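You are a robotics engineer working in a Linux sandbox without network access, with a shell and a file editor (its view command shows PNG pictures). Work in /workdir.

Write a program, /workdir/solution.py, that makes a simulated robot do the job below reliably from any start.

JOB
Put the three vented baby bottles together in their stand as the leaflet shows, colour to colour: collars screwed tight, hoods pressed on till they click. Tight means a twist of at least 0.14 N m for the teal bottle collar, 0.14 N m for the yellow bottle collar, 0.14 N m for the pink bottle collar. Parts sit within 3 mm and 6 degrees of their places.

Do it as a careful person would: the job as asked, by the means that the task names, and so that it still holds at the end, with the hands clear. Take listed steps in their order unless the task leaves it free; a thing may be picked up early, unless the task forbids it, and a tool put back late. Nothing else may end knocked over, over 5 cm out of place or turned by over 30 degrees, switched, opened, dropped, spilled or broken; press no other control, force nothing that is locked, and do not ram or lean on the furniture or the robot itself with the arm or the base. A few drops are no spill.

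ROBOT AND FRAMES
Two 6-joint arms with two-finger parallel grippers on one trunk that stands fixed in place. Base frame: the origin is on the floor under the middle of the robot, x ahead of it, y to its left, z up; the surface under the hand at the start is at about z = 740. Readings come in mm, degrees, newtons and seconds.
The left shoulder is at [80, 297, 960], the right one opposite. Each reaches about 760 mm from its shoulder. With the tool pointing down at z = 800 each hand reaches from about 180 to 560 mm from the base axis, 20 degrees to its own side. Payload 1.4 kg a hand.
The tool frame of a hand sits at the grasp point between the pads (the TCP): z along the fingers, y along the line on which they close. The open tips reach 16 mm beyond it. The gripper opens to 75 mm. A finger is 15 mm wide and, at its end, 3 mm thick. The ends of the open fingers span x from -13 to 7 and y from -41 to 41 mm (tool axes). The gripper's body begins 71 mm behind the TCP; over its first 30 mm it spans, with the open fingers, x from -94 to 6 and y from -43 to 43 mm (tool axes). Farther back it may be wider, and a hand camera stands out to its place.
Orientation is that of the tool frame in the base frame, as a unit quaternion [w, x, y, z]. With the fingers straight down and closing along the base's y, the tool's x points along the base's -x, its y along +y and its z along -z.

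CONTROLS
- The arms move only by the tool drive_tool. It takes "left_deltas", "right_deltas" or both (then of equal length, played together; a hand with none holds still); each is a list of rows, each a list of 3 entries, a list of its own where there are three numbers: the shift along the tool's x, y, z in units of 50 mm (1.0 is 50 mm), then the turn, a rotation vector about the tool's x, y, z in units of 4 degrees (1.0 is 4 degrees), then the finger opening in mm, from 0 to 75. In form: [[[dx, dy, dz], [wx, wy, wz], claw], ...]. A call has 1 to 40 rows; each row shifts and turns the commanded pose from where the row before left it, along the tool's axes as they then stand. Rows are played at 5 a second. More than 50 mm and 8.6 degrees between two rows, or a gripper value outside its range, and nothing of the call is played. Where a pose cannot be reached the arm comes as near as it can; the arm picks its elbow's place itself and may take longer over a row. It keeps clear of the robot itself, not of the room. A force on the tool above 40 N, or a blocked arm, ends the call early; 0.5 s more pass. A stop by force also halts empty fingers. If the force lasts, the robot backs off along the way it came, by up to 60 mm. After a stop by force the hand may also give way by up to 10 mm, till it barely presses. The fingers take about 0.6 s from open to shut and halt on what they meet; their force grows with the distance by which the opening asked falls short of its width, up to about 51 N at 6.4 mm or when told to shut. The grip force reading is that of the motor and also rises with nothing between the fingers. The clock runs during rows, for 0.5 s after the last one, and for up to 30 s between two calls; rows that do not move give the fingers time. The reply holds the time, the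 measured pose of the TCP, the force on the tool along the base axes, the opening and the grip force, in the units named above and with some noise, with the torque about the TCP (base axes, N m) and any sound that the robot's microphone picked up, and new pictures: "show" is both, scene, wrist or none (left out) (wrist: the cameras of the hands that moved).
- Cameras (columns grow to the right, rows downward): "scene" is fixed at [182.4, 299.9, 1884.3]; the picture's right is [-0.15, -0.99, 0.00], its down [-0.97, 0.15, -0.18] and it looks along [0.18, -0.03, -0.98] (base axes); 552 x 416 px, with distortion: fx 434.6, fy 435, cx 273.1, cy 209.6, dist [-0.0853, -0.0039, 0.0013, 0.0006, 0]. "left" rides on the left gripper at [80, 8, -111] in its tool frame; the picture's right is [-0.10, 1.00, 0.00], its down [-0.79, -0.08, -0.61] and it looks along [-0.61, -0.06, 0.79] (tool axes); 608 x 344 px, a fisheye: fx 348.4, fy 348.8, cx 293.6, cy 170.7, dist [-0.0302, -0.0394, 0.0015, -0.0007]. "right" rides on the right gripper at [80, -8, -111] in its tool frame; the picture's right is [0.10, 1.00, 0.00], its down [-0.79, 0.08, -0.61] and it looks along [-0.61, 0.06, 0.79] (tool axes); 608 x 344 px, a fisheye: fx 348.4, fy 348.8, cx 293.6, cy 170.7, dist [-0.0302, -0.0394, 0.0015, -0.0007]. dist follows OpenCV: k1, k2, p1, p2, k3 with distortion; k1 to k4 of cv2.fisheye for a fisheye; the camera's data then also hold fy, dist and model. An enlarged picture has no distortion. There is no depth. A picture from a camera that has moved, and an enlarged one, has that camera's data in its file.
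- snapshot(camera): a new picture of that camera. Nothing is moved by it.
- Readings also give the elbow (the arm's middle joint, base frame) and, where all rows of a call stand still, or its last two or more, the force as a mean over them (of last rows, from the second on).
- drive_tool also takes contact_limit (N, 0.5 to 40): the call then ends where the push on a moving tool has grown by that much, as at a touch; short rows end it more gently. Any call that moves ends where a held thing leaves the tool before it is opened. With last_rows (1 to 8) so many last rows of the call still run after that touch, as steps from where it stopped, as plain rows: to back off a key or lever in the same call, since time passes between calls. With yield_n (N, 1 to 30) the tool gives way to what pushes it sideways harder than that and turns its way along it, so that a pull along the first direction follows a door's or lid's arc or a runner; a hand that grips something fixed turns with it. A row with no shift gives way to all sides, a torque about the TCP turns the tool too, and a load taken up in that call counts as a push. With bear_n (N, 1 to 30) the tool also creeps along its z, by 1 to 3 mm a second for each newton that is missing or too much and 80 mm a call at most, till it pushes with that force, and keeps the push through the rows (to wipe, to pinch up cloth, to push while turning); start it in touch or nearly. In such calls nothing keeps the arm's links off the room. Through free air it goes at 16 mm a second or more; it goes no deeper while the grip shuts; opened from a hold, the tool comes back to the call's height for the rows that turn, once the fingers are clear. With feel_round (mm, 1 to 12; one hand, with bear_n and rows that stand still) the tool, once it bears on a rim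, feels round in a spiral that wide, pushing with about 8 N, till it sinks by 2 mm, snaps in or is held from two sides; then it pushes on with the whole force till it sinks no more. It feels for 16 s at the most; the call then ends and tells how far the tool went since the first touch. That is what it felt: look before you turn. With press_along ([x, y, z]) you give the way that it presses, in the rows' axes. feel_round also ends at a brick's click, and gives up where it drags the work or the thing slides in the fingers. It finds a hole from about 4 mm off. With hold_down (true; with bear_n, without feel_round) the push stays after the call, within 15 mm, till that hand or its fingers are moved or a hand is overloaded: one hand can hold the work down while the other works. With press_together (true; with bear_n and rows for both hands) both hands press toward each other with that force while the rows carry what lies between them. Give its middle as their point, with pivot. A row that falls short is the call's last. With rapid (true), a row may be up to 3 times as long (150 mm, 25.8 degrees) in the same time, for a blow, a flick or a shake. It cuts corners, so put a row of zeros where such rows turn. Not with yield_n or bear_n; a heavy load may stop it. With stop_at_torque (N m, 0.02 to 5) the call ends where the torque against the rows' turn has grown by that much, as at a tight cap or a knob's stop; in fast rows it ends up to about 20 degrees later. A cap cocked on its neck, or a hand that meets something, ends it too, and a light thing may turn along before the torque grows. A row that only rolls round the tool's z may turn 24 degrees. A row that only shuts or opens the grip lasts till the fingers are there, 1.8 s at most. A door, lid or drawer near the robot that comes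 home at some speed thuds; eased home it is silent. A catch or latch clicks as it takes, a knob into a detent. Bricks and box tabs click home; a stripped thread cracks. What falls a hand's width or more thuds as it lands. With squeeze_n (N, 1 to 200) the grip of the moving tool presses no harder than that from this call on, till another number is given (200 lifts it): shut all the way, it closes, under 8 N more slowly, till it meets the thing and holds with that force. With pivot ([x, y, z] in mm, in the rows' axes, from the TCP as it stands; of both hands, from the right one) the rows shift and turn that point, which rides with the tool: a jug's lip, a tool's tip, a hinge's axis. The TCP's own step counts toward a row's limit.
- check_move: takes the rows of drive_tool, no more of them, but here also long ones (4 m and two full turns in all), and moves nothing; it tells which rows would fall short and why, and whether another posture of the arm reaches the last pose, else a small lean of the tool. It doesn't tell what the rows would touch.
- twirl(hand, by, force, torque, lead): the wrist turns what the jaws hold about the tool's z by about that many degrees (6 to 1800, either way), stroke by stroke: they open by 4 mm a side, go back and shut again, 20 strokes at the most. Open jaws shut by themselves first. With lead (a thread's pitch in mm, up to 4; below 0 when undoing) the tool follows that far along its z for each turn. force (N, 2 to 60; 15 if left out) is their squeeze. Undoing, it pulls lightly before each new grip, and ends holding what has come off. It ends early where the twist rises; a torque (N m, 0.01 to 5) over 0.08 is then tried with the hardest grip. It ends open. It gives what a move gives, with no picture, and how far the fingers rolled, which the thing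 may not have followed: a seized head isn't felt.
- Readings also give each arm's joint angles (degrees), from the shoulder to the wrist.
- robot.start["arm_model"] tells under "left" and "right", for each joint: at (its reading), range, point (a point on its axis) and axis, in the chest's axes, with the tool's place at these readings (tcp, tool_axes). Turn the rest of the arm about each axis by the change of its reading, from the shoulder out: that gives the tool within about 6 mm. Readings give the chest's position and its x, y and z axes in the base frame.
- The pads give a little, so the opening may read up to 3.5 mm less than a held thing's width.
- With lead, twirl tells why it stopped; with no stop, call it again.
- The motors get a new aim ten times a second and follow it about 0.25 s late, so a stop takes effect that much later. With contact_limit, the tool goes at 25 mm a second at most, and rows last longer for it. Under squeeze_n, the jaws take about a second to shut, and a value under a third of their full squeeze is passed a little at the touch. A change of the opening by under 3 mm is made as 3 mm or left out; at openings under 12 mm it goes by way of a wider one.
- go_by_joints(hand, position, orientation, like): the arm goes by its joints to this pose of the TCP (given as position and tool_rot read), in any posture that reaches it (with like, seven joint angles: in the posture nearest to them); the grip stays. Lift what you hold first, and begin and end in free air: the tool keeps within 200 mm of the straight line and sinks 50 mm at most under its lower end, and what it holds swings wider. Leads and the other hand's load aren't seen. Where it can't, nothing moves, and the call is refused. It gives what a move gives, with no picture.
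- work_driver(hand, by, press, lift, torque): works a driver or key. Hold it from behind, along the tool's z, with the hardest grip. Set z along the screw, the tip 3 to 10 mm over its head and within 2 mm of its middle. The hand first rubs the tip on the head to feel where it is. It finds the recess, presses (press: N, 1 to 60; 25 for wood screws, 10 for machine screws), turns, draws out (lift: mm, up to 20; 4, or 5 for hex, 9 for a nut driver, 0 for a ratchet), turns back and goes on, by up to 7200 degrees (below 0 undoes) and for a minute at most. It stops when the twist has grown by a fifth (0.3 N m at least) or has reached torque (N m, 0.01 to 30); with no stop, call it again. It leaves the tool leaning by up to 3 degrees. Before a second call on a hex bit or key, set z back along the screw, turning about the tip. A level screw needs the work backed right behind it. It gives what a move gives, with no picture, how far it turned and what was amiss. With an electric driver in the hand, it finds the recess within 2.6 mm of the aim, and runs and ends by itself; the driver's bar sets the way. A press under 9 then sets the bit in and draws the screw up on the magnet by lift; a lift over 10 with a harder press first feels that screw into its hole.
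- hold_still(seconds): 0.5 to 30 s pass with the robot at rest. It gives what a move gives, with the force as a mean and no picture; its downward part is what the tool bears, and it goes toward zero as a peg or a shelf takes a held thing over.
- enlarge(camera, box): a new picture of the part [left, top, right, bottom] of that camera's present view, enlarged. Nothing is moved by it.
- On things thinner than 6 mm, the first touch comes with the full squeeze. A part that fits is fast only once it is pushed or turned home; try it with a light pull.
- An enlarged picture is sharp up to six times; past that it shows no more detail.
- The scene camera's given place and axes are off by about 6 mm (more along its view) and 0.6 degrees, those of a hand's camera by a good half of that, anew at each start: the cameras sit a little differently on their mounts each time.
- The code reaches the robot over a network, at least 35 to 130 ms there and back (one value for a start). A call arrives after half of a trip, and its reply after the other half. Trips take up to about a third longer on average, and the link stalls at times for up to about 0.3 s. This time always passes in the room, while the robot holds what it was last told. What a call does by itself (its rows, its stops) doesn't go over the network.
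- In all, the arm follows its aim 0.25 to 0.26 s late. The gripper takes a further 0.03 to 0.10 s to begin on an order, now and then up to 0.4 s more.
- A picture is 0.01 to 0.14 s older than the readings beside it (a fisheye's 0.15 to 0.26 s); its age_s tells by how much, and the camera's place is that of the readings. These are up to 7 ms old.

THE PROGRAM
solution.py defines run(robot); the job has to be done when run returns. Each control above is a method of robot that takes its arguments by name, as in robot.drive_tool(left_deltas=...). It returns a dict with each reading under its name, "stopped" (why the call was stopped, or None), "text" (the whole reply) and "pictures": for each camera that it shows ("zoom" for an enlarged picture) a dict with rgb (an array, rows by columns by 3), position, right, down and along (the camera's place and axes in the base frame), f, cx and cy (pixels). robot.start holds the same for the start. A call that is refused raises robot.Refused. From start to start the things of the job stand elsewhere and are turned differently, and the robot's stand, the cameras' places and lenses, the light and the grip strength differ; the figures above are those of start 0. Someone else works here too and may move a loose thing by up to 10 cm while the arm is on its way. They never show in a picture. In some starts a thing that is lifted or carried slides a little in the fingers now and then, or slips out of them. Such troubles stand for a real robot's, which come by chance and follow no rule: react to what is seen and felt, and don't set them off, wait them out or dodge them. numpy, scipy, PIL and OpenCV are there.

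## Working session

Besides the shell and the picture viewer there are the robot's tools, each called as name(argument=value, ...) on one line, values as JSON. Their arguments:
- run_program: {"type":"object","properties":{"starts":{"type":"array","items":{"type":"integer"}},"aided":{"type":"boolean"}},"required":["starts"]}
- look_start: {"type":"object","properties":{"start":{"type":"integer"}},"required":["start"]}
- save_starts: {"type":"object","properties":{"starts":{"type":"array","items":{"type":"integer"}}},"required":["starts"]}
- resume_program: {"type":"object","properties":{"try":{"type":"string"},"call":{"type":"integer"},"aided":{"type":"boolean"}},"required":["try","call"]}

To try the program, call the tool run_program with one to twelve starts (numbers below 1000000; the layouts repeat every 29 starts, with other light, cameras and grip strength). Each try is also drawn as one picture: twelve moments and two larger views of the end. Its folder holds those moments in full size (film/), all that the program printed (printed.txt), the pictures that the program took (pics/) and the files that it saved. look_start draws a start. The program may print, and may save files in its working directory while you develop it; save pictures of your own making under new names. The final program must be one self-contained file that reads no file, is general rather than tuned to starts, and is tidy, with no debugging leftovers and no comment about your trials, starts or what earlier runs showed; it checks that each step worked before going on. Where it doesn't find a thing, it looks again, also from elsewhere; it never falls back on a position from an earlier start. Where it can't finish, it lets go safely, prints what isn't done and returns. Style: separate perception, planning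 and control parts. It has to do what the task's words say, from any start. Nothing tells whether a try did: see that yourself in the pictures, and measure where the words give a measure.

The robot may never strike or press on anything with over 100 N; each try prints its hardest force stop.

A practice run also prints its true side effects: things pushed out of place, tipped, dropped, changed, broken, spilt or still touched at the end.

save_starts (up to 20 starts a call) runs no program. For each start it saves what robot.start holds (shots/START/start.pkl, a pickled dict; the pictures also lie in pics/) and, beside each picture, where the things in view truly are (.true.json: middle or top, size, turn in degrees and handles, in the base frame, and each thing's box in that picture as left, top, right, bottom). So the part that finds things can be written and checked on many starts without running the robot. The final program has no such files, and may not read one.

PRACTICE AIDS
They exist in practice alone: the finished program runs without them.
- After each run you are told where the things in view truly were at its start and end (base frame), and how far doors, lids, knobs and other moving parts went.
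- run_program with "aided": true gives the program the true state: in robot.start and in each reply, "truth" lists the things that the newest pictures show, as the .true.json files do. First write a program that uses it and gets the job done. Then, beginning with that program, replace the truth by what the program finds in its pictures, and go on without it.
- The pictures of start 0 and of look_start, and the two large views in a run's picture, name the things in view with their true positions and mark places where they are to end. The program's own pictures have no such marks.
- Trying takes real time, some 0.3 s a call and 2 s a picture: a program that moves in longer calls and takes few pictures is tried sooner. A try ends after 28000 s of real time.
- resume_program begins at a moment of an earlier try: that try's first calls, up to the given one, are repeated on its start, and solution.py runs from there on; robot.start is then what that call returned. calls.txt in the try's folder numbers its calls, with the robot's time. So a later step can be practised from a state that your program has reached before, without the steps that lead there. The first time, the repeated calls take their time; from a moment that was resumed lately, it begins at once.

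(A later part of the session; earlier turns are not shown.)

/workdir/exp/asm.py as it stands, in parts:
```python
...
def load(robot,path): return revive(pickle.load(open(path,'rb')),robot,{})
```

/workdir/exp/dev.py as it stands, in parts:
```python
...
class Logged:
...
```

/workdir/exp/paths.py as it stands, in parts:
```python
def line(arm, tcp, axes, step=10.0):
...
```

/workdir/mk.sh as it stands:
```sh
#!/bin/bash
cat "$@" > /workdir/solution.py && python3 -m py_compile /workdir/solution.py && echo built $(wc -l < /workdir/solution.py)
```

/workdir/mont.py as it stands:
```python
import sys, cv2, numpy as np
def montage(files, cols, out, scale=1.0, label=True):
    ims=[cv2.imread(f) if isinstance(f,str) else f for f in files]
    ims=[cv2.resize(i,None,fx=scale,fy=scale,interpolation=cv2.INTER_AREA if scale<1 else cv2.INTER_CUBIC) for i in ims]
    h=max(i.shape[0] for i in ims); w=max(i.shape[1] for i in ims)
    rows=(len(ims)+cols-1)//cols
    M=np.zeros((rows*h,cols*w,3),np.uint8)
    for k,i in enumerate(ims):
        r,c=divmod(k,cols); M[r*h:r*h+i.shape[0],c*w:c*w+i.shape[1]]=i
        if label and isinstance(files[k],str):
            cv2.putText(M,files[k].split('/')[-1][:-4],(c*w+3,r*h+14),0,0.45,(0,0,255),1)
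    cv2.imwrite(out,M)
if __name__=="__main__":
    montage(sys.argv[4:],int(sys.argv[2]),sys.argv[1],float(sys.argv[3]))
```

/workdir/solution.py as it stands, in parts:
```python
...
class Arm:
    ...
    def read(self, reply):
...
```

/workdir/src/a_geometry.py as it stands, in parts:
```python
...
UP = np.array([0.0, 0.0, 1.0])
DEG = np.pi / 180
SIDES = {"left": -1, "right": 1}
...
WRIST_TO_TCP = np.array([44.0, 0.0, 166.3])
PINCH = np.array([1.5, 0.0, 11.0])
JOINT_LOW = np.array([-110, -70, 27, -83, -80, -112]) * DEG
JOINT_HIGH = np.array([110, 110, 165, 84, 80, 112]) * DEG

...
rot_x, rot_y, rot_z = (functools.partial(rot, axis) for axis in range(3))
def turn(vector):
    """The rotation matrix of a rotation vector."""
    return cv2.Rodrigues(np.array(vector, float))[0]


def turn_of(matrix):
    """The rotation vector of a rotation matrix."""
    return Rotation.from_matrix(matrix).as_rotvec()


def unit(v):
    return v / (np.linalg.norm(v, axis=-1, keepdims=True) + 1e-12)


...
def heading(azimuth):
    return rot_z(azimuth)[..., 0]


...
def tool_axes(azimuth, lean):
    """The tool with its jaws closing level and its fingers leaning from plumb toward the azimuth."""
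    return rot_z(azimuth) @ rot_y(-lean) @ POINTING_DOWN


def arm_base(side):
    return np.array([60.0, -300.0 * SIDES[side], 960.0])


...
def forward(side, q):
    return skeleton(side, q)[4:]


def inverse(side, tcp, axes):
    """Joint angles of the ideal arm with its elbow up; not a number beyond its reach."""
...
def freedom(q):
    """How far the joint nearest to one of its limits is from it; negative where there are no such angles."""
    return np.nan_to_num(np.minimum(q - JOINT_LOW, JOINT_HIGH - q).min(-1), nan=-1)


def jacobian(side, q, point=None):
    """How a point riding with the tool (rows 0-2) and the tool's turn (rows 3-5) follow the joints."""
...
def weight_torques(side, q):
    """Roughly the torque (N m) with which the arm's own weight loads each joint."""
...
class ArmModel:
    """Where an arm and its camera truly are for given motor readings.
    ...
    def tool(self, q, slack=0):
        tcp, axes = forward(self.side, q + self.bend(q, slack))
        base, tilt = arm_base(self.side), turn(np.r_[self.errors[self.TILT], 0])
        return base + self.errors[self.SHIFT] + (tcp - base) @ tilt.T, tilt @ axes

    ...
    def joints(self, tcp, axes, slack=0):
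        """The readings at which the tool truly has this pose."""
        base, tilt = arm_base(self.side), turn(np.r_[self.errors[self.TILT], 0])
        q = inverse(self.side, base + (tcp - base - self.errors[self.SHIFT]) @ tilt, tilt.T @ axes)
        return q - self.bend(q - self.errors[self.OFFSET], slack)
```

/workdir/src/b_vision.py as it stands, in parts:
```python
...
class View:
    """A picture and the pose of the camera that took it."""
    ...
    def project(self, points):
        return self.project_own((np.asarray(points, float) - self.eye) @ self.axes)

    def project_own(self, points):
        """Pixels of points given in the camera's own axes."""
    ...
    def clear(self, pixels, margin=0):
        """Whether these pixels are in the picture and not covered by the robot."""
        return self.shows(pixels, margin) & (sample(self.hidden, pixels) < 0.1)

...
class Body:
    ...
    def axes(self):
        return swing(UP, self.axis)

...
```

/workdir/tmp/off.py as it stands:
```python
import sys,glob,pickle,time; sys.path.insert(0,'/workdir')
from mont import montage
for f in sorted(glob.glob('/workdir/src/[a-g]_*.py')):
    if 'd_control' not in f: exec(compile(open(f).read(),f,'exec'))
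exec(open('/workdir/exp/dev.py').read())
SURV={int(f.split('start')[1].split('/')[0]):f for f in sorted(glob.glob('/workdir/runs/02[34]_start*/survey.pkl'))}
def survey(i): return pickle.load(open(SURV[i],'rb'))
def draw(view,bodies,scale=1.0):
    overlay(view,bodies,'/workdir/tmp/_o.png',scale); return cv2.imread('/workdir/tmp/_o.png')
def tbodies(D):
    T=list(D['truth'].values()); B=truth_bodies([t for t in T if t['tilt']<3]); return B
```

View /workdir/start0/pics/000_scene.png

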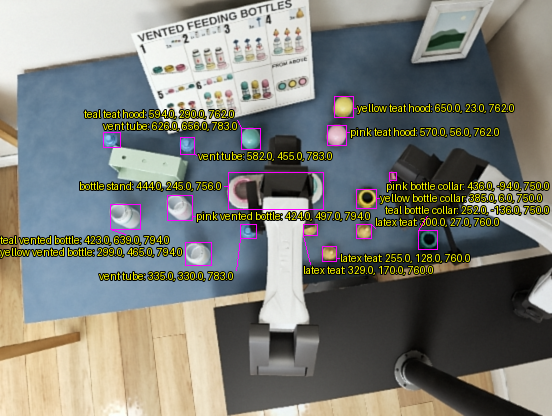

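```bash
cd /workdir && ls shots/1 shots/1/pics; python3 mont.py tmp/m.png 4 0.72 $(for i in 1 2 3 4 5 6 7 8 9 10 11 12 13 14 15 16 17 18 19; do ls shots/$i/pics/*scene.png; done); cat tr.py; cat exp/e8.py; cat runs/019_start0/printed.txt | cut -c1-250 | head -40
```

```text
shots/1:
pics
start.pkl

shots/1/pics:
000_left.json
000_left.png
000_left.true.json
000_right.json
000_right.png
000_right.true.json
000_scene.json
000_scene.png
000_scene.true.json
import json,pickle,numpy as np
for i in range(20):
    s=pickle.load(open(f'shots/{i}/start.pkl','rb'))
    T={}
    for c in ('scene','left','right'):
        for t in json.load(open(f'shots/{i}/pics/000_{c}.true.json'))['things']:
            T[(t['name'],tuple(t['centre']))]=t
    print('---',i,len(T),'cam',s['pictures']['scene']['position'],'f',s['pictures']['scene']['f'],s['left_position'],s['right_position'], s['chest position'])
    print('; '.join(f"{k[0].replace(' bottle collar',' C').replace(' teat hood',' H').replace(' vented bottle',' B')} {int(k[1][0])},{int(k[1][1])},{int(k[1][2])}"+(f" yaw{t['yaw']:.0f}" if 'stand' in k[0] else '')+(f" TILT{t['tilt']}" if t['tilt'] else '') for k,t in sorted(T.items(),key=lambda kv:kv[0][0][::-1])))
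def run(robot):
    robot=Logged(robot); A=Arm(robot,'left'); A.model.errors[:]=0
    c=np.array([400,300,900.]); R0=tool_axes(0,0); goto(A,c,R0); a=0
    def rep(tag): log(A,tag); print(tag,'e',A.pose()[0]+A.pose()[1]@G-c,'lead',(A.aimed_joints()-A.q)/DEG,'F',A.force,'M',A.moment)
    for k in range(6):
        for b in (100,0,-100,0):
            orbit(A,c,R0,G,a,b*DEG,rate=7); a=b*DEG
            if b==0: rep('k%d'%k)
            elif k>=3: A.grip(62,2); A.grip(0,2,squeeze_n=25)
0.5315257268230653 [386.7   18.99 950.68] [ 0.28 -0.83 -0.49] [ 0.44  0.56 -0.7 ] [ 0.28 -0.83 -0.49] [[-23.68   7.99 120.77   0.9   42.52  -8.22]
 [-27.18   3.98 123.97  -0.07  39.78  23.32]
 [-30.1    0.34 129.82  -3.59  37.44  55.48]
 [ 38.09   1.95 127.06   2.15 -11.82 -54.83]
 [ 35.92 -10.65 128.31  13.86 -13.34 -56.42]]
H #10 p [403.82 -48.96 921.82] z [25.46 31.99 -0.  ] lead [ 0.53  1.13 -1.32 -1.06  0.85  0.9 ] F [-3.2 -2.4  0.7] M [-0.03  0.04  0.1 ] gap 75.0 0.0
[ 1.16 -1.02  0.13]
H #11 p [403.33 -49.29 920.95] z [25.43 31.78 -0.  ] lead [ 0.44  1.05 -1.29 -1.25  0.65  0.8 ] F [-2.2 -2.7 -0.8] M [-0.08  0.05 -0.06] gap 50.2 51.5
CHECKPOINT two 12
r -34 q6 -8.2 lead6 -0.87 MS -0.03 MH 0.03 F [ 3.47 -1.44 -1.41] 108.0 -35.0 61
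r -30 q6 -4.9 lead6 1.13 MS 0.03 MH 0.03 F [1.63 1.89 1.9 ] 108.0 -40.0 61
r -26 q6 -0.8 lead6 0.70 MS 0.11 MH 0.03 F [-1.74  3.38  3.53] 107.0 -48.0 61
r -22 q6 2.1 lead6 1.47 MS 0.23 MH 0.03 F [-1.81  3.5   3.33] 107.0 -54.0 61
r -18 q6 5.7 lead6 1.54 MS 0.21 MH 0.03 F [-1.46  3.38  3.12] 107.0 -62.0 61
r -14 q6 9.2 lead6 1.73 MS 0.23 MH 0.03 F [-1.12  3.81  1.53] 106.0 -69.0 61
r -10 q6 12.8 lead6 1.80 MS 0.22 MH 0.03 F [-2.31  4.45  1.85] 106.0 -78.0 61
r  -6 q6 16.2 lead6 2.09 MS 0.36 MH 0.03 F [-2.55  4.06  2.32] 106.0 -85.0 61
r  -2 q6 20.6 lead6 1.38 MS 0.38 MH 0.03 F [-2.01  4.83  1.96] 106.0 -94.0 61
r   1 q6 21.3 lead6 4.38 MS 0.86 MH 0.03 F [-2.78  5.63  3.06] 105.0 -94.0 61
r   5 q6 23.4 lead6 5.99 MS 1.09 MH 0.03 F [-1.61  5.43  1.79] 105.0 -95.0 61
r   9 q6 25.9 lead6 7.21 MS 1.34 MH 0.03 F [-1.61  6.88  1.71] 102.0 -97.0 61
r  13 q6 28.2 lead6 8.64 MS 1.59 MH 0.03 F [-2.42  5.91  3.38] 99.0 -100.0 60
r  17 q6 30.5 lead6 10.08 MS 1.84 MH 0.03 F [-3.31  6.83  2.5 ] 95.0 -102.0 60
r  21 q6 34.7 lead6 9.64 MS 1.75 MH 0.03 F [-2.51  6.87  1.79] 88.0 -108.0 60
r  25 q6 38.4 lead6 9.72 MS 1.80 MH 0.03 F [-2.3   7.46  3.08] 82.0 -113.0 60
r  29 q6 45.5 lead6 6.40 MS 1.19 MH 0.03 F [0.43 7.7  0.74] 71.0 -121.0 60
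r  33 q6 48.3 lead6 7.41 MS 1.38 MH 0.03 F [0.65 6.96 1.65] 68.0 -124.0 60
r  37 q6 56.4 lead6 3.13 MS 0.51 MH 0.03 F [3.09 4.29 2.11] 59.0 -130.0 59
r  41 q6 59.4 lead6 3.98 MS 0.68 MH 0.03 F [2.86 4.75 1.41] 56.0 -132.0 59
   [53 drive_tool] stopped in row 9 (right hand): the held thing left the tool; the commanded pose is now the measured one ['stopped in row 9 (right hand): the held thing left the tool; the commanded pose is now the measured one']
r  45 q6 66.0 lead6 1.24 MS -0.04 MH 0.03 F [1.08 0.68 0.91] 55.0 -132.0 54
r  49 q6 68.8 lead6 2.22 MS 0.05 MH 0.03 F [0.99 1.37 0.61] 53.0 -133.0 54
```

View /workdir/tmp/m.png

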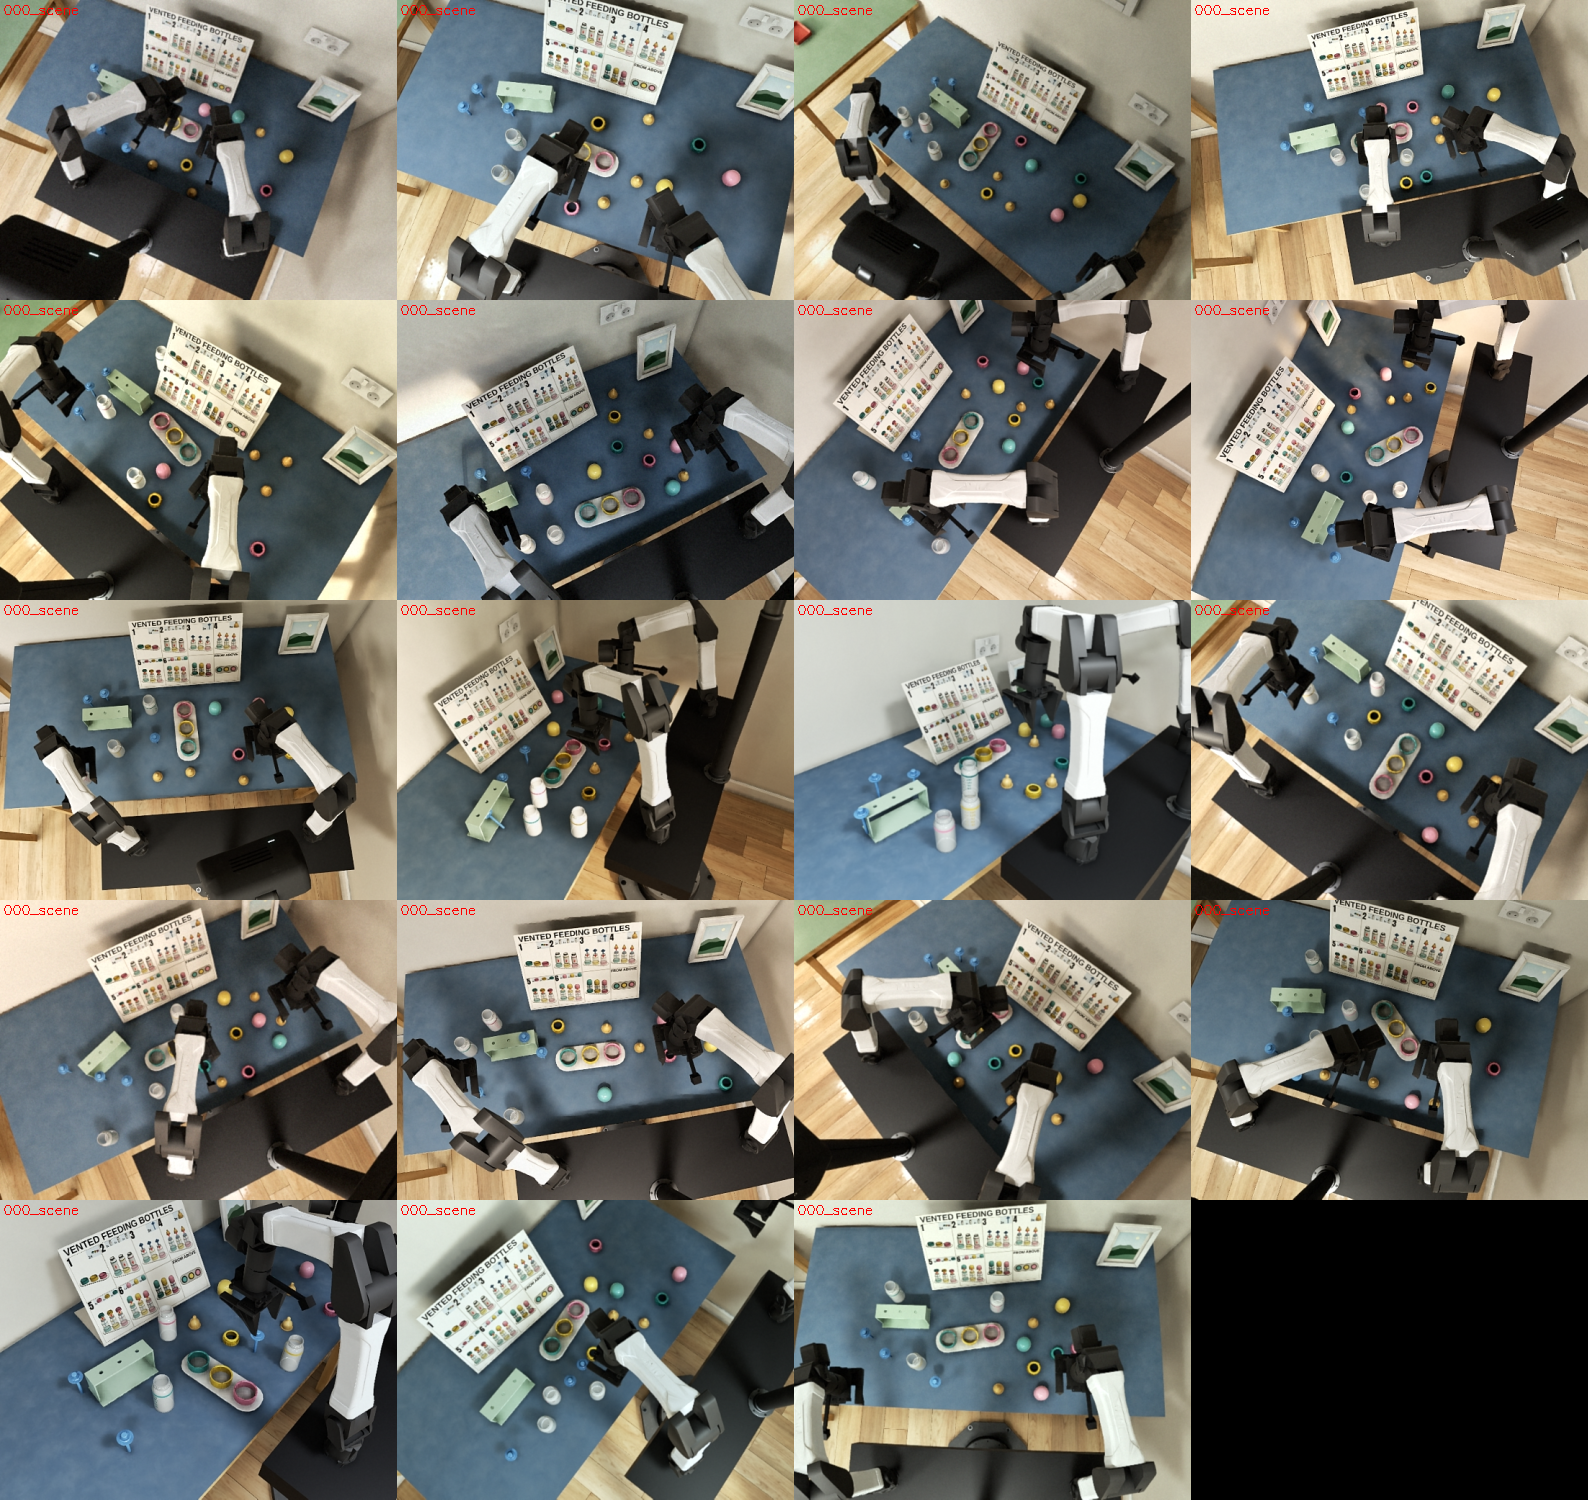

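```bash
cd /workdir && cat > tmp/plat.py <<'E'
exec(open('/workdir/tmp/off.py').read())
def ray(i,u):
    v=View(pickle.load(open(f'shots/{i}/start.pkl','rb'))['pictures']['scene'])
    from scipy.optimize import least_squares
    xy=least_squares(lambda p:v.project_own(np.r_[p,1])-u,[0,0]).x
    return v.eye,unit(v.axes@np.r_[xy,1])
def tri(rs):
    A=sum(np.eye(3)-np.outer(d,d) for e,d in rs); b=sum((np.eye(3)-np.outer(d,d))@e for e,d in rs); p=np.linalg.solve(A,b)
    return p,[round(np.linalg.norm(np.cross(p-e,d))) for e,d in rs]
def px(i,x,y):
    k=i-1; return (i,np.array([(x-397*(k%4))/0.72,(y-300*(k//4))/0.72]))
print('front-left',tri([ray(0,np.array([213,308.])),ray(*px(11,1001,765)),ray(*px(9,101,821)),ray(*px(19,852,1443)),ray(*px(1,58,152)),ray(*px(4,1343,218)),ray(*px(17,233,1472))]))
print('front-right',tri([ray(*px(9,347,806)),ray(*px(19,1131,1441)),ray(*px(7,1103,358)),ray(*px(8,1471,345))]))
for i,x,y in ((1,300,100),(2,738,105),(4,1478,48),(5,323,463),(5,368,480),(9,277,660),(12,1533,730),(16,1502,995),(19,1098,1272),(15,1132,1105)):
    e,d=ray(*px(i,x,y)); print(i,'frame foot',e+d*(740-e[2])/d[2])
import json
ext=[]
for i in range(20):
    T={}
    for c in ('scene','left','right'):
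        for t in json.load(open(f'shots/{i}/pics/000_{c}.true.json'))['things']: T[(t['name'],tuple(t['centre']))]=t
    P=np.array([k[1] for k in T]); print(i,len(T),P.min(0)[:2],P.max(0)[:2],'far right',P[np.argmax(P[:,0]-P[:,1])][:2],[ (k[1][:2],t['yaw']) for k,t in T.items() if 'stand' in k[0]])
E
python3 tmp/plat.py
```

```text
front-left (array([163.52, 413.12, 975.35]), [14, 89, 21, 39, 71, 21, 110])
front-right (array([ 177.42, -548.41,  660.54]), [20, 22, 23, 23])
1 frame foot [ 749.44 -347.6   740.  ]
2 frame foot [ 818.88 -241.98  740.  ]
4 frame foot [ 771.62 -284.75  740.  ]
5 frame foot [ 741.   -318.64  740.  ]
5 frame foot [ 789.64 -486.26  740.  ]
9 frame foot [ 798.97 -309.15  740.  ]
12 frame foot [ 763.59 -308.76  740.  ]
16 frame foot [ 734.73 -408.31  740.  ]
19 frame foot [ 839.92 -418.36  740.  ]
15 frame foot [ 651.28 -414.27  740.  ]
0 16 [ 252. -136.] [650. 656.] far right [650.  23.] [((444.0, 245.0), 85.0)]
1 16 [ 189. -387.] [558. 500.] far right [ 484. -387.] [((420.0, 99.0), -90.0)]
2 16 [ 306. -241.] [670. 663.] far right [ 556. -241.] [((483.0, 249.0), -94.0)]
3 16 [ 299. -224.] [677. 595.] far right [ 677. -173.] [((526.0, 250.0), 7.0)]
4 16 [ 237. -262.] [614. 607.] far right [ 538. -262.] [((450.0, 233.0), -86.0)]
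5 16 [ 255. -303.] [700. 541.] far right [ 669. -212.] [((479.0, 170.0), 78.0)]
6 16 [ 296. -292.] [748. 474.] far right [ 748. -180.] [((334.0, 43.0), -96.0)]
7 16 [ 254. -203.] [640. 564.] far right [ 598. -132.] [((459.0, 205.0), 96.0)]
8 16 [ 302. -323.] [636. 548.] far right [ 428. -323.] [((380.0, 82.0), -135.0)]
9 16 [ 281. -302.] [657. 518.] far right [ 537. -302.] [((501.0, 110.0), 2.0)]
10 16 [ 298. -349.] [702. 416.] far right [ 702. -247.] [((484.0, 90.0), -90.0)]
11 16 [ 330. -279.] [649. 578.] far right [ 605. -279.] [((588.0, 97.0), -84.0)]
12 16 [ 231. -292.] [576. 519.] far right [ 515. -285.] [((360.0, 34.0), -177.0)]
13 16 [ 250. -273.] [560. 553.] far right [ 509. -228.] [((445.0, 149.0), -92.0)]
14 16 [ 260. -319.] [616. 585.] far right [ 506. -226.] [((438.0, 147.0), -92.0)]
15 16 [ 221. -268.] [640. 510.] far right [ 640. -224.] [((440.0, 174.0), -1.0)]
16 16 [ 235. -451.] [654. 324.] far right [ 605. -379.] [((499.0, -73.0), -130.0)]
17 16 [ 297. -300.] [654. 573.] far right [ 480. -300.] [((405.0, 267.0), -178.0)]
18 16 [ 391. -277.] [750. 598.] far right [ 750. -184.] [((626.0, 160.0), -84.0)]
19 16 [ 357. -415.] [705. 443.] far right [ 686. -267.] [((553.0, 74.0), -80.0)]
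```

```bash
cd /workdir && cat > tmp/plat2.py <<'E'
exec(open('/workdir/tmp/off.py').read())
ims=[]
for i in (11,19,8,5):
    v=View(pickle.load(open(f'shots/{i}/start.pkl','rb'))['pictures']['scene']); im=cv2.resize(np.clip((v.rgb[...,::-1]/255.)**0.6*255,0,255).astype(np.uint8),None,fx=1.4,fy=1.4)
    for z,c in ((890,(0,0,255)),):
        for a,b in (((150,-430,z),(150,430,z)),((150,430,z),(-100,430,z))):
            for u in v.project(np.linspace(a,b,40)): cv2.circle(im,tuple((u*1.4).astype(int)),1,c,-1)
    for u in v.project(np.array([(x,y,740) for x in range(600,901,100) for y in range(-500,-199,100)],float)): cv2.circle(im,tuple((u*1.4).astype(int)),2,(0,255,255),-1)
    ims.append(cv2.resize(im,(772,582)))
cv2.imwrite('tmp/m.png',np.vstack([np.hstack(ims[:2]),np.hstack(ims[2:])]))
E
python3 tmp/plat2.py
```

```text
(no output)
```

View /workdir/tmp/m.png

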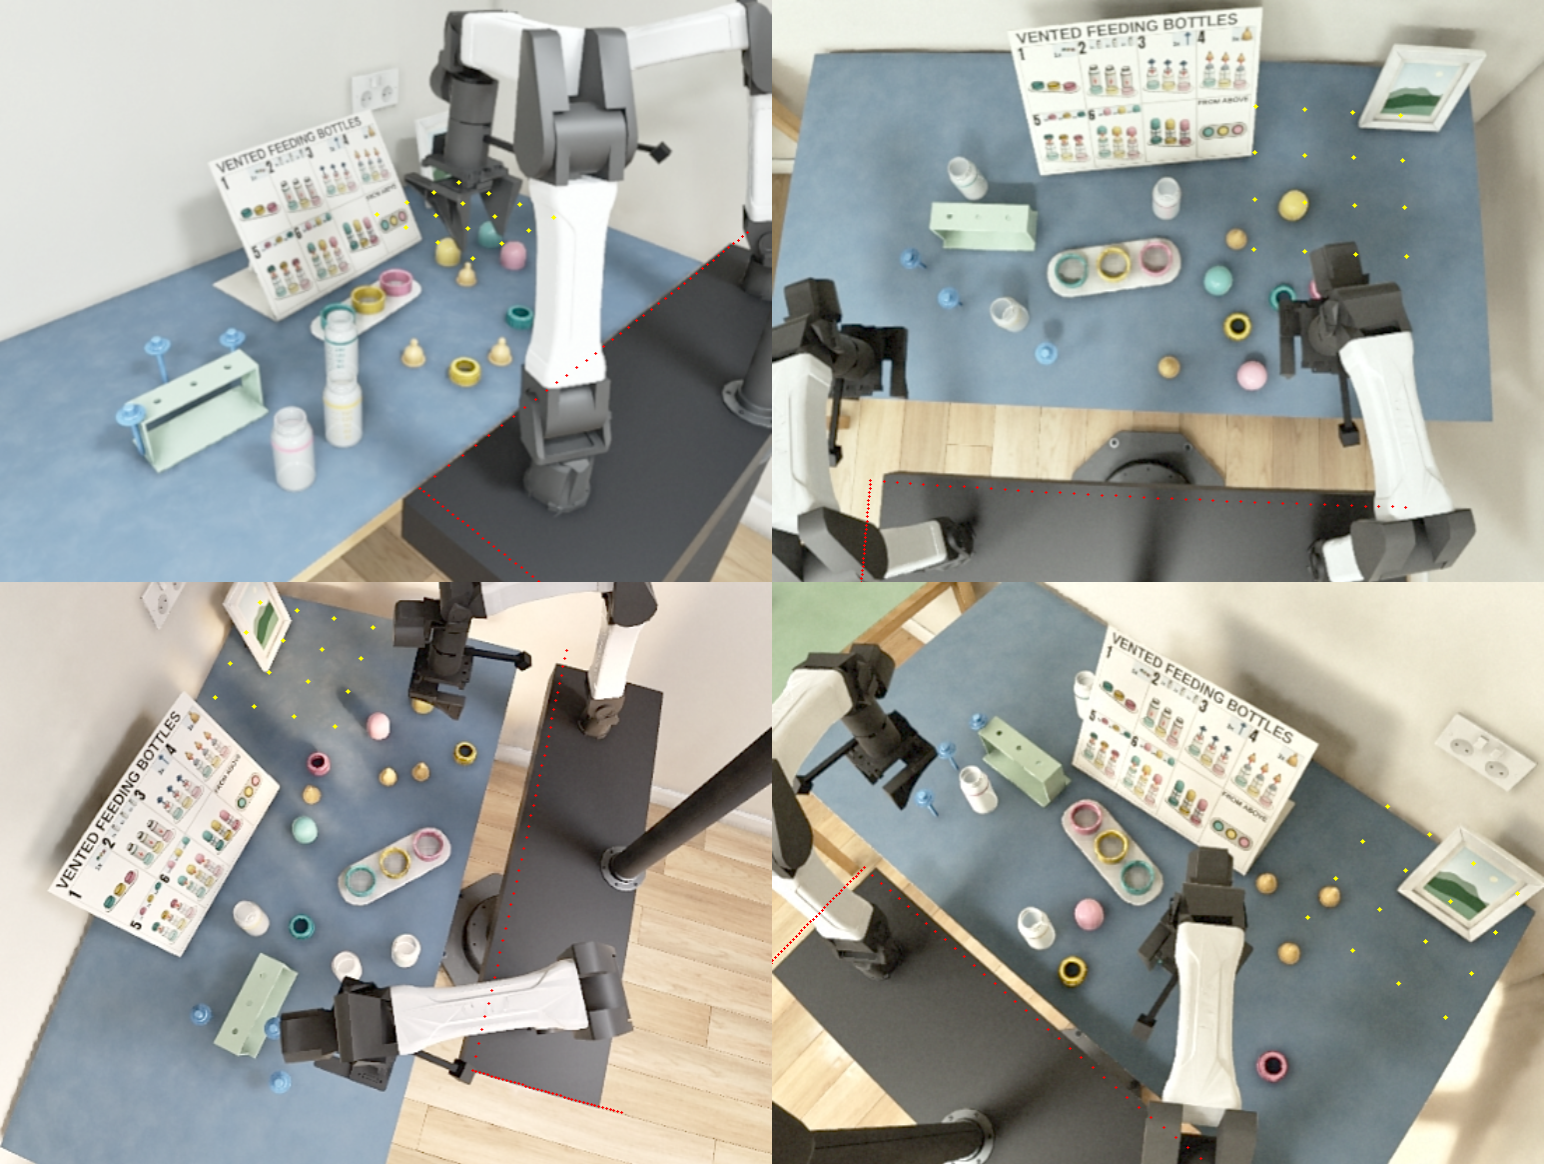

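```bash
cd /workdir && cat > src/g_control.py <<'E'


# ======================================================================================
# Control, part 1: two soft arms with friction in their joints.
# ======================================================================================

class Rig:
    """The link to the robot: keeps both arms' readings up to date and notes what is heard."""

    def __init__(self, robot, models):
        self.robot, self.heard = robot, ""
        self.arms = {side: Arm(self, models[side], robot.start) for side in SIDES}

    def drive(self, **arguments):
        reply = self.robot.drive_tool(**arguments)
        self.heard += " ".join(line for line in reply["text"].splitlines() if line.startswith("heard"))
        for arm in self.arms.values():
            arm.read(reply)
        if reply["stopped"]:
            for arm in self.arms.values():
                arm.aim = forward(arm.side, arm.q)
            raise Setback(reply["stopped"])


class Arm:
    """Drives one arm in joint space. Each joint's aim leads the joint by what its friction takes."""

    STIFFNESS = np.array([80.0, 80.0, 80.0, 10.0, 10.0, 10.0])
    FRICTION = np.array([0.3, 0.45, 1.1, 1.15, 0.8, 0.85]) * DEG
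    FRICTION_BY_LOAD = np.array([0, 0.13, 0, 0.15, 0, 0]) * DEG
    SAG = np.array([0, -0.2, 0, -0.1, 0, 0]) * DEG
    LAG = np.array([0, 0, 0, 0.09, 0.09, 0.09])
    LEAST_STEP = np.array([0.03, 0.03, 0.03, 0.06, 0.08, 0.15]) * DEG
    PLAY = 0.12 * DEG
    FINE = [0, 1, 3]
    RUN_UP = np.array([0.45, -1.7, 0, 1.4, 0, 0]) * DEG

    def __init__(self, rig, model, readings):
        self.rig, self.side, self.model = rig, model.side, model
        self.read(readings)
        self.aim, self.claw = forward(self.side, self.q), self.gap
        self.slack, self.bias, self.more_friction = np.zeros((3, 6))
        self.held = None

    def read(self, reply):
        side, s = self.side, SIDES[self.side]
        j = reply[side + "_joint angles"]
        q = np.array([s * j[0], j[1], j[3], j[4], s * (j[5] - 90), s * j[6]]) * DEG
        shifts = jacobian(side, q)[:3]
        missing = np.array(reply[side + "_position"]) - forward(side, q)[0]
        self.q = q + shifts.T @ np.linalg.solve(shifts @ shifts.T + np.eye(3) * (0.2 / (0.03 * DEG)) ** 2, missing)
        self.gap = float(np.clip(reply[side + "_finger_gap"], 0, WIDEST))
        self.force = np.array(reply[side + "_wrist_force"])
        self.moment = np.array(reply[side + "_moment"])

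    def pose(self):
        return self.model.tool(self.q, self.slack)

    def where(self, spot):
        """Where a spot that rides with the tool is."""
        tcp, axes = self.pose()
        return tcp + axes @ spot

    def play(self, aims, **options):
        """Sends joint aims as rows of tool steps, one aim to a row unless the step is too long."""
        rows, poses = [], []
        tcp, axes = self.aim
        for goal, goal_axes in zip(*forward(self.side, np.array(aims))):
            shift, spin = goal - tcp, turn_of(axes.T @ goal_axes)
            parts = int(max(np.linalg.norm(shift) / 49, np.linalg.norm(spin) / (8.5 * DEG))) + 1
            for _ in range(parts):
                rows.append([(axes.T @ shift / parts / 50).tolist(), (spin / parts / (4 * DEG)).tolist(), self.claw])
                tcp, axes = tcp + shift / parts, axes @ turn(spin / parts)
                poses.append((tcp, axes))
        for first in range(0, len(rows), 40):
            self.aim = poses[first:first + 40][-1]
            self.rig.drive(**{self.side + "_deltas": rows[first:first + 40]}, **options)

    def follow(self, path, push=0.0):
        """Takes the joints along a path, a point to a row, while the hand pushes down with this force."""
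        if (freedom(np.array(path)) < -2 * DEG).any():
            raise Setback("the way leads out of reach")
        aims, leads, at, way, start = [], [], self.q, np.zeros(6), self.q
        for q, force in zip(path, np.broadcast_to(push, len(path))):
            going = np.abs(q - at) > self.LEAST_STEP
            way, step = np.where(going, np.sign(q - at), way), np.where(going, q - at, 0)
            at, self.slack = at + step, np.clip(self.slack + step / self.PLAY, -1, 1)
            friction = self.FRICTION + self.FRICTION_BY_LOAD * np.abs(weight_torques(self.side, q)) + self.more_friction
            aims.append(at + self.SAG + self.bias - jacobian(self.side, q)[2] * force / 1000 / self.STIFFNESS)
            leads.append(way * friction)
        speeds = np.gradient(np.array([start, *path, path[-1]]), 0.2, axis=0)[1:-1]
        self.play([*(np.array(aims) + leads + speeds * self.LAG), *(aims[-1] + k * leads[-1] for k in (1, 1, 0.5))])
        if not np.any(push):
            moved_far = np.abs(at - path[max(0, len(path) - 5)]) > 2 * DEG
            short = np.clip(at - self.q, -0.6 * DEG, 0.6 * DEG) * moved_far
            self.bias += 0.15 * short
            self.more_friction += 0.15 * short * way

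    def travel(self, path, pace=34.0, push=0.0):
        """Goes along a fine path of joint angles at about pace mm to a row, starting and ending gently."""
        path = np.array([self.q, *path])
        tcps, axes = forward(self.side, path)
        turns = np.arccos(np.clip(((axes[1:] * axes[:-1]).sum((1, 2)) - 1) / 2, -1, 1))
        steps = np.maximum(np.linalg.norm(np.diff(tcps, axis=0), axis=1) / pace, turns / (6 * DEG))
        lengths = np.r_[0, np.cumsum(np.nan_to_num(steps))]
        count = int(lengths[-1] + 2.5)
        speed = np.minimum(np.minimum(np.arange(count) + 1, count - np.arange(count)), 3)
        marks = lengths[-1] * np.cumsum(speed) / speed.sum()
        self.follow(np.array([np.interp(marks, lengths, angles) for angles in path.T]).T, push)

    def glide(self, tcp, axes, pace=12.0):
        """Takes the tool along a straight line."""
        start, start_axes = self.pose()
        share = np.linspace(0, 1, 9)[1:, None]
        turns = Rotation.from_rotvec(share * turn_of(axes @ start_axes.T)).as_matrix()
        slack = np.clip(self.slack + (self.model.joints(tcp, axes) - self.q) / self.PLAY, -1, 1)
        self.travel(self.model.joints(start + (tcp - start) * share, turns @ start_axes, slack), pace)

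    def fine_goal(self, spot, goal, axes):
        """Joint angles that put a spot of the tool at the goal and spare the other joints small steps."""
        slack = np.where(self.RUN_UP, -np.sign(self.RUN_UP), self.slack)
        q = self.model.joints(goal - axes @ spot, axes, slack)
        q = np.where(np.abs(q - self.q) > 1.0 * DEG, q, self.q)
        for _ in range(3):
            tcp, axes = self.model.tool(q, slack)
            rates = jacobian(self.side, q, forward(self.side, q)[0] + axes @ spot)[:3, self.FINE]
            q[self.FINE] += np.linalg.solve(rates, goal - tcp - axes @ spot)
        return q

    def land(self, spot, goal, axes, tolerance, beyond=0.0):
        """Brings a spot of the tool down on the goal, repeating a short stroke until friction is made up for.

        With beyond, one more such stroke goes on through the goal by that many mm.
        """
        steer = np.zeros(6)
        for _ in range(5):
            q = self.fine_goal(spot, goal, axes) + steer
            self.follow([q + k * self.RUN_UP for k in (0.8, 1, 1, 0.7, 0.35, 0.1, 0)])
            miss = self.where(spot) - goal
            steer += (0.6 if steer.any() else 0.9) * (self.fine_goal(spot, goal, axes) - self.q)
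            if np.linalg.norm(miss * [1, 1, 0.6]) < tolerance:
                break
        if beyond:
            q, end = (self.fine_goal(spot, goal - depth * UP, axes) + steer for depth in (0, beyond))
            self.follow([q + k * self.RUN_UP for k in (0.8, 1, 1, 0.7, 0.35)]
                        + [*np.linspace(q, end, int(beyond / 4) + 2), end])

    def grip(self, opening, squeeze=None):
        self.claw = float(min(opening, WIDEST))
        self.play([inverse(self.side, *self.aim)] * 2, **({"squeeze_n": squeeze} if squeeze else {}))
E
python3 - <<'E'
import re
s=open('/workdir/src/a_geometry.py').read()
s=s.replace("PINCH = np.array([1.5, 0.0, 11.0])\n","PINCH = np.array([1.5, 0.0, 11.0])\nWIDEST = 75.0\n")
open('/workdir/src/a_geometry.py','w').write(s)
E
cat > exp/e12.py <<'E'
class Setback(Exception): pass
def run(robot):
    robot=Logged(robot); rig=Rig(robot,{s:ArmModel(s) for s in SIDES}); rng=np.random.default_rng(1); f=open('l.txt','w')
    park=dict(left=np.array([60,-35,130,70,0,0])*DEG,right=np.array([-15,-35,130,70,0,0])*DEG)
    for A in rig.arms.values(): A.travel(np.linspace(A.q,park[A.side],9))
    A=rig.arms['left']; out=[]; fo=A.follow; rec=[]
    def follow(path,push=0.0): fo(path,push); rec.append(A.where(PINCH))
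    A.follow=follow
    for k in range(14):
        az=rng.uniform(-35,30)*DEG; r=rng.uniform(280,590); lean=max(15,(r-400)/4)*DEG; R=tool_axes(az+rng.uniform(-.4,.4),lean); p=arm_base('left')+heading(az)*r; p[2]=900
        A.travel(np.linspace(A.q,A.model.joints(p+[0,0,40]-R@PINCH,R),9)); A.glide(p+[0,0,8]-R@PINCH,R); e0=A.where(PINCH)-p-[0,0,8]; rec.clear()
        A.land(PINCH,p,R,0.0 if k%2 else 0.5,beyond=6); es=np.array([e0,*(np.array(rec)-p)]); es[-1,2]+=6; es=es@rot_z(az)
        print(k,int(r),'rad',es[:,0],'tan',es[:,1],'z',es[:,2],file=f,flush=True)
    print(A.bias/DEG,A.more_friction/DEG,file=f,flush=True)
E
./mk.sh src/a_geometry.py src/g_control.py exp/dev.py exp/e12.py
```

```text
built 385
```

run_program(starts=[0,6])

```text
start 0: the program ran to its end; ended at 296 s after 112 calls; force stops 0; side effects: none; picture: runs/025_start0/film.png
truly, at the start (base frame, mm): bottle stand middle [444.0, 245.0, 756.0], turned 85.0 degrees; teal vented bottle middle [423.0, 639.0, 794.0], turned 60.0 degrees; vent tube middle [626.0, 656.0, 783.0], turned 173.0 degrees; latex teat middle [300.0, 27.0, 760.0], turned 37.0 degrees; yellow vented bottle middle [299.0, 465.0, 794.0], turned 74.0 degrees; vent tube middle [582.0, 455.0, 783.0], turned 102.0 degrees; latex teat middle [329.0, 170.0, 760.0], turned -167.0 degrees; pink vented bottle middle [424.0, 497.0, 794.0], turned -78.0 degrees; vent tube middle [335.0, 330.0, 783.0], turned -121.0 degrees; latex teat middle [255.0, 128.0, 760.0], turned 61.0 degrees; teal bottle collar middle [252.0, -136.0, 750.0], turned -161.0 degrees; teal teat hood middle [594.0, 290.0, 762.0], turned -146.0 degrees; yellow bottle collar middle [385.0, 6.0, 750.0], turned -10.0 degrees; yellow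 teat hood middle [650.0, 23.0, 762.0], turned 76.0 degrees; pink bottle collar middle [436.0, -94.0, 750.0], turned -128.0 degrees; pink teat hood middle [570.0, 56.0, 762.0], turned -10.0 degrees
truly, at the end (base frame, mm): bottle stand middle [444.0, 245.0, 756.0], turned 85.0 degrees; teal vented bottle middle [423.0, 639.0, 794.0], turned 60.0 degrees; vent tube middle [626.0, 656.0, 783.0], turned 173.0 degrees; latex teat middle [300.0, 27.0, 760.0], turned 37.0 degrees; yellow vented bottle middle [299.0, 465.0, 794.0], turned 74.0 degrees; vent tube middle [582.0, 455.0, 783.0], turned 102.0 degrees; latex teat middle [329.0, 170.0, 760.0], turned -167.0 degrees; pink vented bottle middle [424.0, 497.0, 794.0], turned -78.0 degrees; vent tube middle [335.0, 330.0, 783.0], turned -121.0 degrees; latex teat middle [255.0, 128.0, 760.0], turned 61.0 degrees; teal bottle collar middle [252.0, -136.0, 750.0], turned -161.0 degrees; teal teat hood middle [594.0, 290.0, 762.0], turned -146.0 degrees; yellow bottle collar middle [385.0, 6.0, 750.0], turned -10.0 degrees; yellow teat hood middle [650.0, 23.0, 762.0], turned 76.0 degrees; pink bottle collar middle [436.0, -94.0, 750.0], turned -128.0 degrees; pink teat hood middle [570.0, 56.0, 762.0], turned -10.0 degrees

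start 6: the program ran to its end; ended at 298 s after 113 calls; force stops 0; side effects: none; picture: runs/025_start6/film.png
truly, at the start (base frame, mm): bottle stand middle [334.0, 43.0, 756.0], turned -96.0 degrees; teal vented bottle middle [318.0, 252.0, 794.0], turned 128.0 degrees; vent tube middle [557.0, 259.0, 783.0], turned -14.0 degrees; latex teat middle [318.0, -253.0, 760.0], turned -5.0 degrees; yellow vented bottle middle [332.0, 352.0, 794.0], turned 96.0 degrees; vent tube middle [375.0, 474.0, 783.0], turned -129.0 degrees; latex teat middle [525.0, -222.0, 760.0], turned 70.0 degrees; pink vented bottle middle [460.0, 233.0, 794.0], turned -101.0 degrees; vent tube middle [618.0, 408.0, 783.0], turned -70.0 degrees; latex teat middle [748.0, -180.0, 760.0], turned -108.0 degrees; teal bottle collar middle [526.0, -84.0, 750.0], turned -22.0 degrees; teal teat hood middle [296.0, -189.0, 762.0], turned -95.0 degrees; yellow bottle collar middle [647.0, -135.0, 750.0], turned 162.0 degrees; yellow teat hood middle [472.0, 37.0, 762.0], turned 179.0 degrees; pink bottle collar middle [425.0, -164.0, 750.0], turned 173.0 degrees; pink teat hood middle [431.0, -292.0, 762.0], turned 166.0 degrees
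truly, at the end (base frame, mm): bottle stand middle [334.0, 43.0, 756.0], turned -96.0 degrees; teal vented bottle middle [318.0, 252.0, 794.0], turned 128.0 degrees; vent tube middle [557.0, 259.0, 783.0], turned -14.0 degrees; latex teat middle [318.0, -253.0, 760.0], turned -5.0 degrees; yellow vented bottle middle [332.0, 352.0, 794.0], turned 96.0 degrees; vent tube middle [375.0, 474.0, 783.0], turned -129.0 degrees; latex teat middle [525.0, -222.0, 760.0], turned 70.0 degrees; pink vented bottle middle [460.0, 233.0, 794.0], turned -101.0 degrees; vent tube middle [618.0, 408.0, 783.0], turned -70.0 degrees; latex teat middle [748.0, -180.0, 760.0], turned -108.0 degrees; teal bottle collar middle [526.0, -84.0, 750.0], turned -22.0 degrees; teal teat hood middle [296.0, -189.0, 762.0], turned -95.0 degrees; yellow bottle collar middle [647.0, -135.0, 750.0], turned 162.0 degrees; yellow teat hood middle [472.0, 37.0, 762.0], turned 179.0 degrees; pink bottle collar middle [425.0, -164.0, 750.0], turned 173.0 degrees; pink teat hood middle [431.0, -292.0, 762.0], turned 166.0 degrees
```

```bash
cd /workdir && cat runs/025_start0/l.txt runs/025_start6/l.txt | sed 's/  */ /g'
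```

```text
0 574 rad [-0.32 -1.24 1.71 1.1 -0.57 1.4 -1.4 ] tan [ 1.64 0.67 0.44 -0.47 0.58 0.35 -0.39] z [-4.01 -2.32 1.47 0.13 -3.48 2.79 -1.99]
1 376 rad [-1.14 -1.18 0.67 0.31 0.92 -0.76 1.39] tan [-0.14 -0.26 0.68 -0.51 0.69 0.26 -0.72] z [-1.7 -2.47 0.75 -0.09 -0.98 1.74 0.67]
2 406 rad [ 0.52 0.37 0.1 -0.19 -1.53 0.88 1.16] tan [ 1.35 0.95 0.62 -0.65 0.07 -0.44 0.79] z [-1.39 -1.16 -0.46 -0.17 0.35 -1.26 2.25]
3 513 rad [ 0.55 -1.11 2.31 -1.11 1.11 -0.46 -0.34] tan [1.08 1.44 1.34 0.11 0.73 0.52 0.1 ] z [ 0.23 -2.34 4.75 -2.79 3.05 -0.65 -1.58]
4 524 rad [-0.9 -1.08 -0.58 0.2 1.14 -0.86 1.55] tan [ 2.08 2.28 -0.39 0.27 0.36 -0.57 0.59] z [-3.12 -1.9 -2.35 -1.48 2.41 -1.84 1.95]
5 321 rad [ 0.23 -0.37 -0.49 0.24 0.97 -0.27 -0.29] tan [ 0.47 1.65 0.77 -0.06 -0.43 -0.43 0.17] z [-1.45 -1.02 -0.29 -0.45 -0.53 -0.61 -0.03]
6 361 rad [ 0.7 -0.82 1.27 -0.38 0.13 -0.24 -0.76] tan [ 1.18 1.48 0.69 -0.15 0.33 0.31 -0.16] z [ 0.27 -1.57 0.41 0.53 -1.04 0.96 -1.6 ]
7 430 rad [-0.57 -0.92 0.71 0.9 -0.32 -1.06 0.94] tan [ 0.1 2.32 -0.9 0.15 -0.21 -0.07 0.13] z [-1.29 -1.84 -1.32 1.12 -0.04 1. -0.33]
8 504 rad [ 1.38 0.59 -2.58 0.03 1.46 -1.5 2.72] tan [ 0.3 -0.83 -0.39 0.72 0.2 -0.48 -0.64] z [-1.06 -3.54 -5.49 0.73 1.3 0.55 4.85]
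9 329 rad [ 0.58 -0.44 3.15 -0.93 1.19 0.03 -0.18] tan [ 1.38 2.31 0.49 0.01 -1. -0.05 -0.01] z [-0.2 -1.14 2.35 -0.35 -1.28 0.18 -0.57]
10 315 rad [ 0.43 -1.41 1.44 1.29 1.44 -0.43 -0.14] tan [ 1.22 0.46 0.16 0.3 -0.18 -0.73 -0.24] z [-3.08 -4.07 1.67 1.14 1.2 -1.2 -0.61]
11 470 rad [ 1.06 -1.49 1.01 1.25 0.65 0.21 0.52] tan [-1.94 -0.66 0.02 0.14 -0.05 0.06 -0.81] z [-2.61 -5.64 2.49 0.63 0.96 -0.95 1.94]
12 443 rad [ 0.42 0.34 -0.46 0.22 0.79] tan [ 2.02 2.5 -0.93 0.41 0.42] z [-1.87 -1.32 -1.6 0.04 1.11]
13 478 rad [-0.06 -1.02 0.5 -0.7 0.95 0.14 1.4 ] tan [ 0.32 3.72 -1.42 -0.36 -0.67 -0.67 -0.73] z [-3.83 -2.77 0.72 -0.22 1.29 3.19 -0.33]
[-0.21 -0.68 0.79 -0.23 -0.1 -0.15] [ 0.06 -0.21 -0.15 -0.2 0.12 0.1 ]
0 574 rad [ 0.22 1.45 0.41 -0.37 -2.21 -0.3 0.19] tan [ 1.48 0.88 0.29 0.11 0.12 -0.85 -0.68] z [-1.08 2.16 -1.15 -0.68 -1.54 -0.13 -2.26]
1 376 rad [-1.71 -2.17 3.29 -0.99 0.65 0.66 -0.44] tan [-0.71 -0.42 0.51 0.3 0.27 0.31 0.38] z [-2.14 -2.4 3.79 -0.53 -1.97 1.1 -0.01]
2 406 rad [ 0.74 -2.43 3.13 -2.4 1.66 -0.81 1.84] tan [ 0.86 0.55 0.32 0.46 0.52 -0.29 -0.11] z [ 0.19 -2.83 -0.57 -0.1 3.64 -1.37 0.43]
3 513 rad [-1.81 0.01 0.72 -1.57 1.96 -0.54 -0.57] tan [ 0.8 0.72 0.38 0.37 0.24 0.19 -0.19] z [-1.61 -0.31 1.61 -2.5 2.94 -1.52 -2.56]
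4 524 rad [ 0.76 -0.41 -0.29 1.87 -2.06 0.23 2.51] tan [ 0.66 -0. 0.34 0.39 -0.03 0.33 -0.12] z [-0.08 -2.86 -0.51 2.27 -1.71 -0.76 4.1 ]
5 321 rad [ 1.15 -0.62 0.85 0.5 -0.22 0.17 -1.22] tan [-0.75 0.34 0.28 0.35 1.08 -0.24 -0.3 ] z [-0.19 -1.52 -0.13 0.44 0.03 -0.99 -1.11]
6 361 rad [ 0.9 -0.96 3.51 -2.11 -0.31 0.14 2. ] tan [0.44 0.33 0.42 0.28 0.88 0.27 0.24] z [ 0.59 -0.27 0.6 -2.38 -0.45 0.93 0.37]
7 430 rad [ 1.05 1. -1. -0.57 2.93 0.01 -0.98] tan [-0.34 0.95 0.79 0.74 0.66 -0.79 -0.75] z [-0. -0.81 -2.47 0.37 2.54 0.85 -2.1 ]
8 504 rad [ 1.79 0.5 -1.83 1.51 -0.47 0.71 1.12] tan [-0.44 -0.82 -0.83 -0.93 -0.15 0.3 1.03] z [-2.77 -3.54 -3.83 1.15 -1.38 1.14 1.66]
9 329 rad [-0.55 1.69 -1.05 1.59 -0.56 -0.01 -2.4 ] tan [ 2.18 1.54 -0.26 0.13 0.18 0.11 0.84] z [-2.5 0.48 -0.22 0.92 -0.55 -0.37 -2.86]
10 315 rad [ 0.45 -5.19 5.64 2.14 0.65 -0.19 0.69] tan [-0.18 1.12 0.02 -0.07 -0.47 0.52 0.01] z [-0.83 -4.46 4.47 1.17 0.21 0.02 0.15]
11 470 rad [-0.12 -2.19 1.1 2.57 -1.12 -1.39 1.04] tan [-0.23 -0.84 -1.07 -0.32 0.9 0.77 -0.09] z [-3.22 -3.98 0.01 1.78 -1.93 -0.99 0.79]
12 443 rad [-2.71 0.5 -1.11 0.99 0.46 -2.44] tan [ 0.62 0.33 1.01 0.13 0.12 -0.18] z [-6.63 3.15 -1.08 0.47 -0.04 -2.32]
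13 478 rad [-0.28 -3.45 1.81 3.68 -1.38 -0.3 0.52] tan [-1.3 0. 0.18 0.79 -0.09 0.04 -0. ] z [-0.64 -4.09 2.32 4.65 -1.39 -0.41 0.87]
[-0.18 -0.21 0.33 0.2 -0.13 -0.3 ] [ 0.11 0.02 -0.14 -0.12 0.08 -0.02]
```

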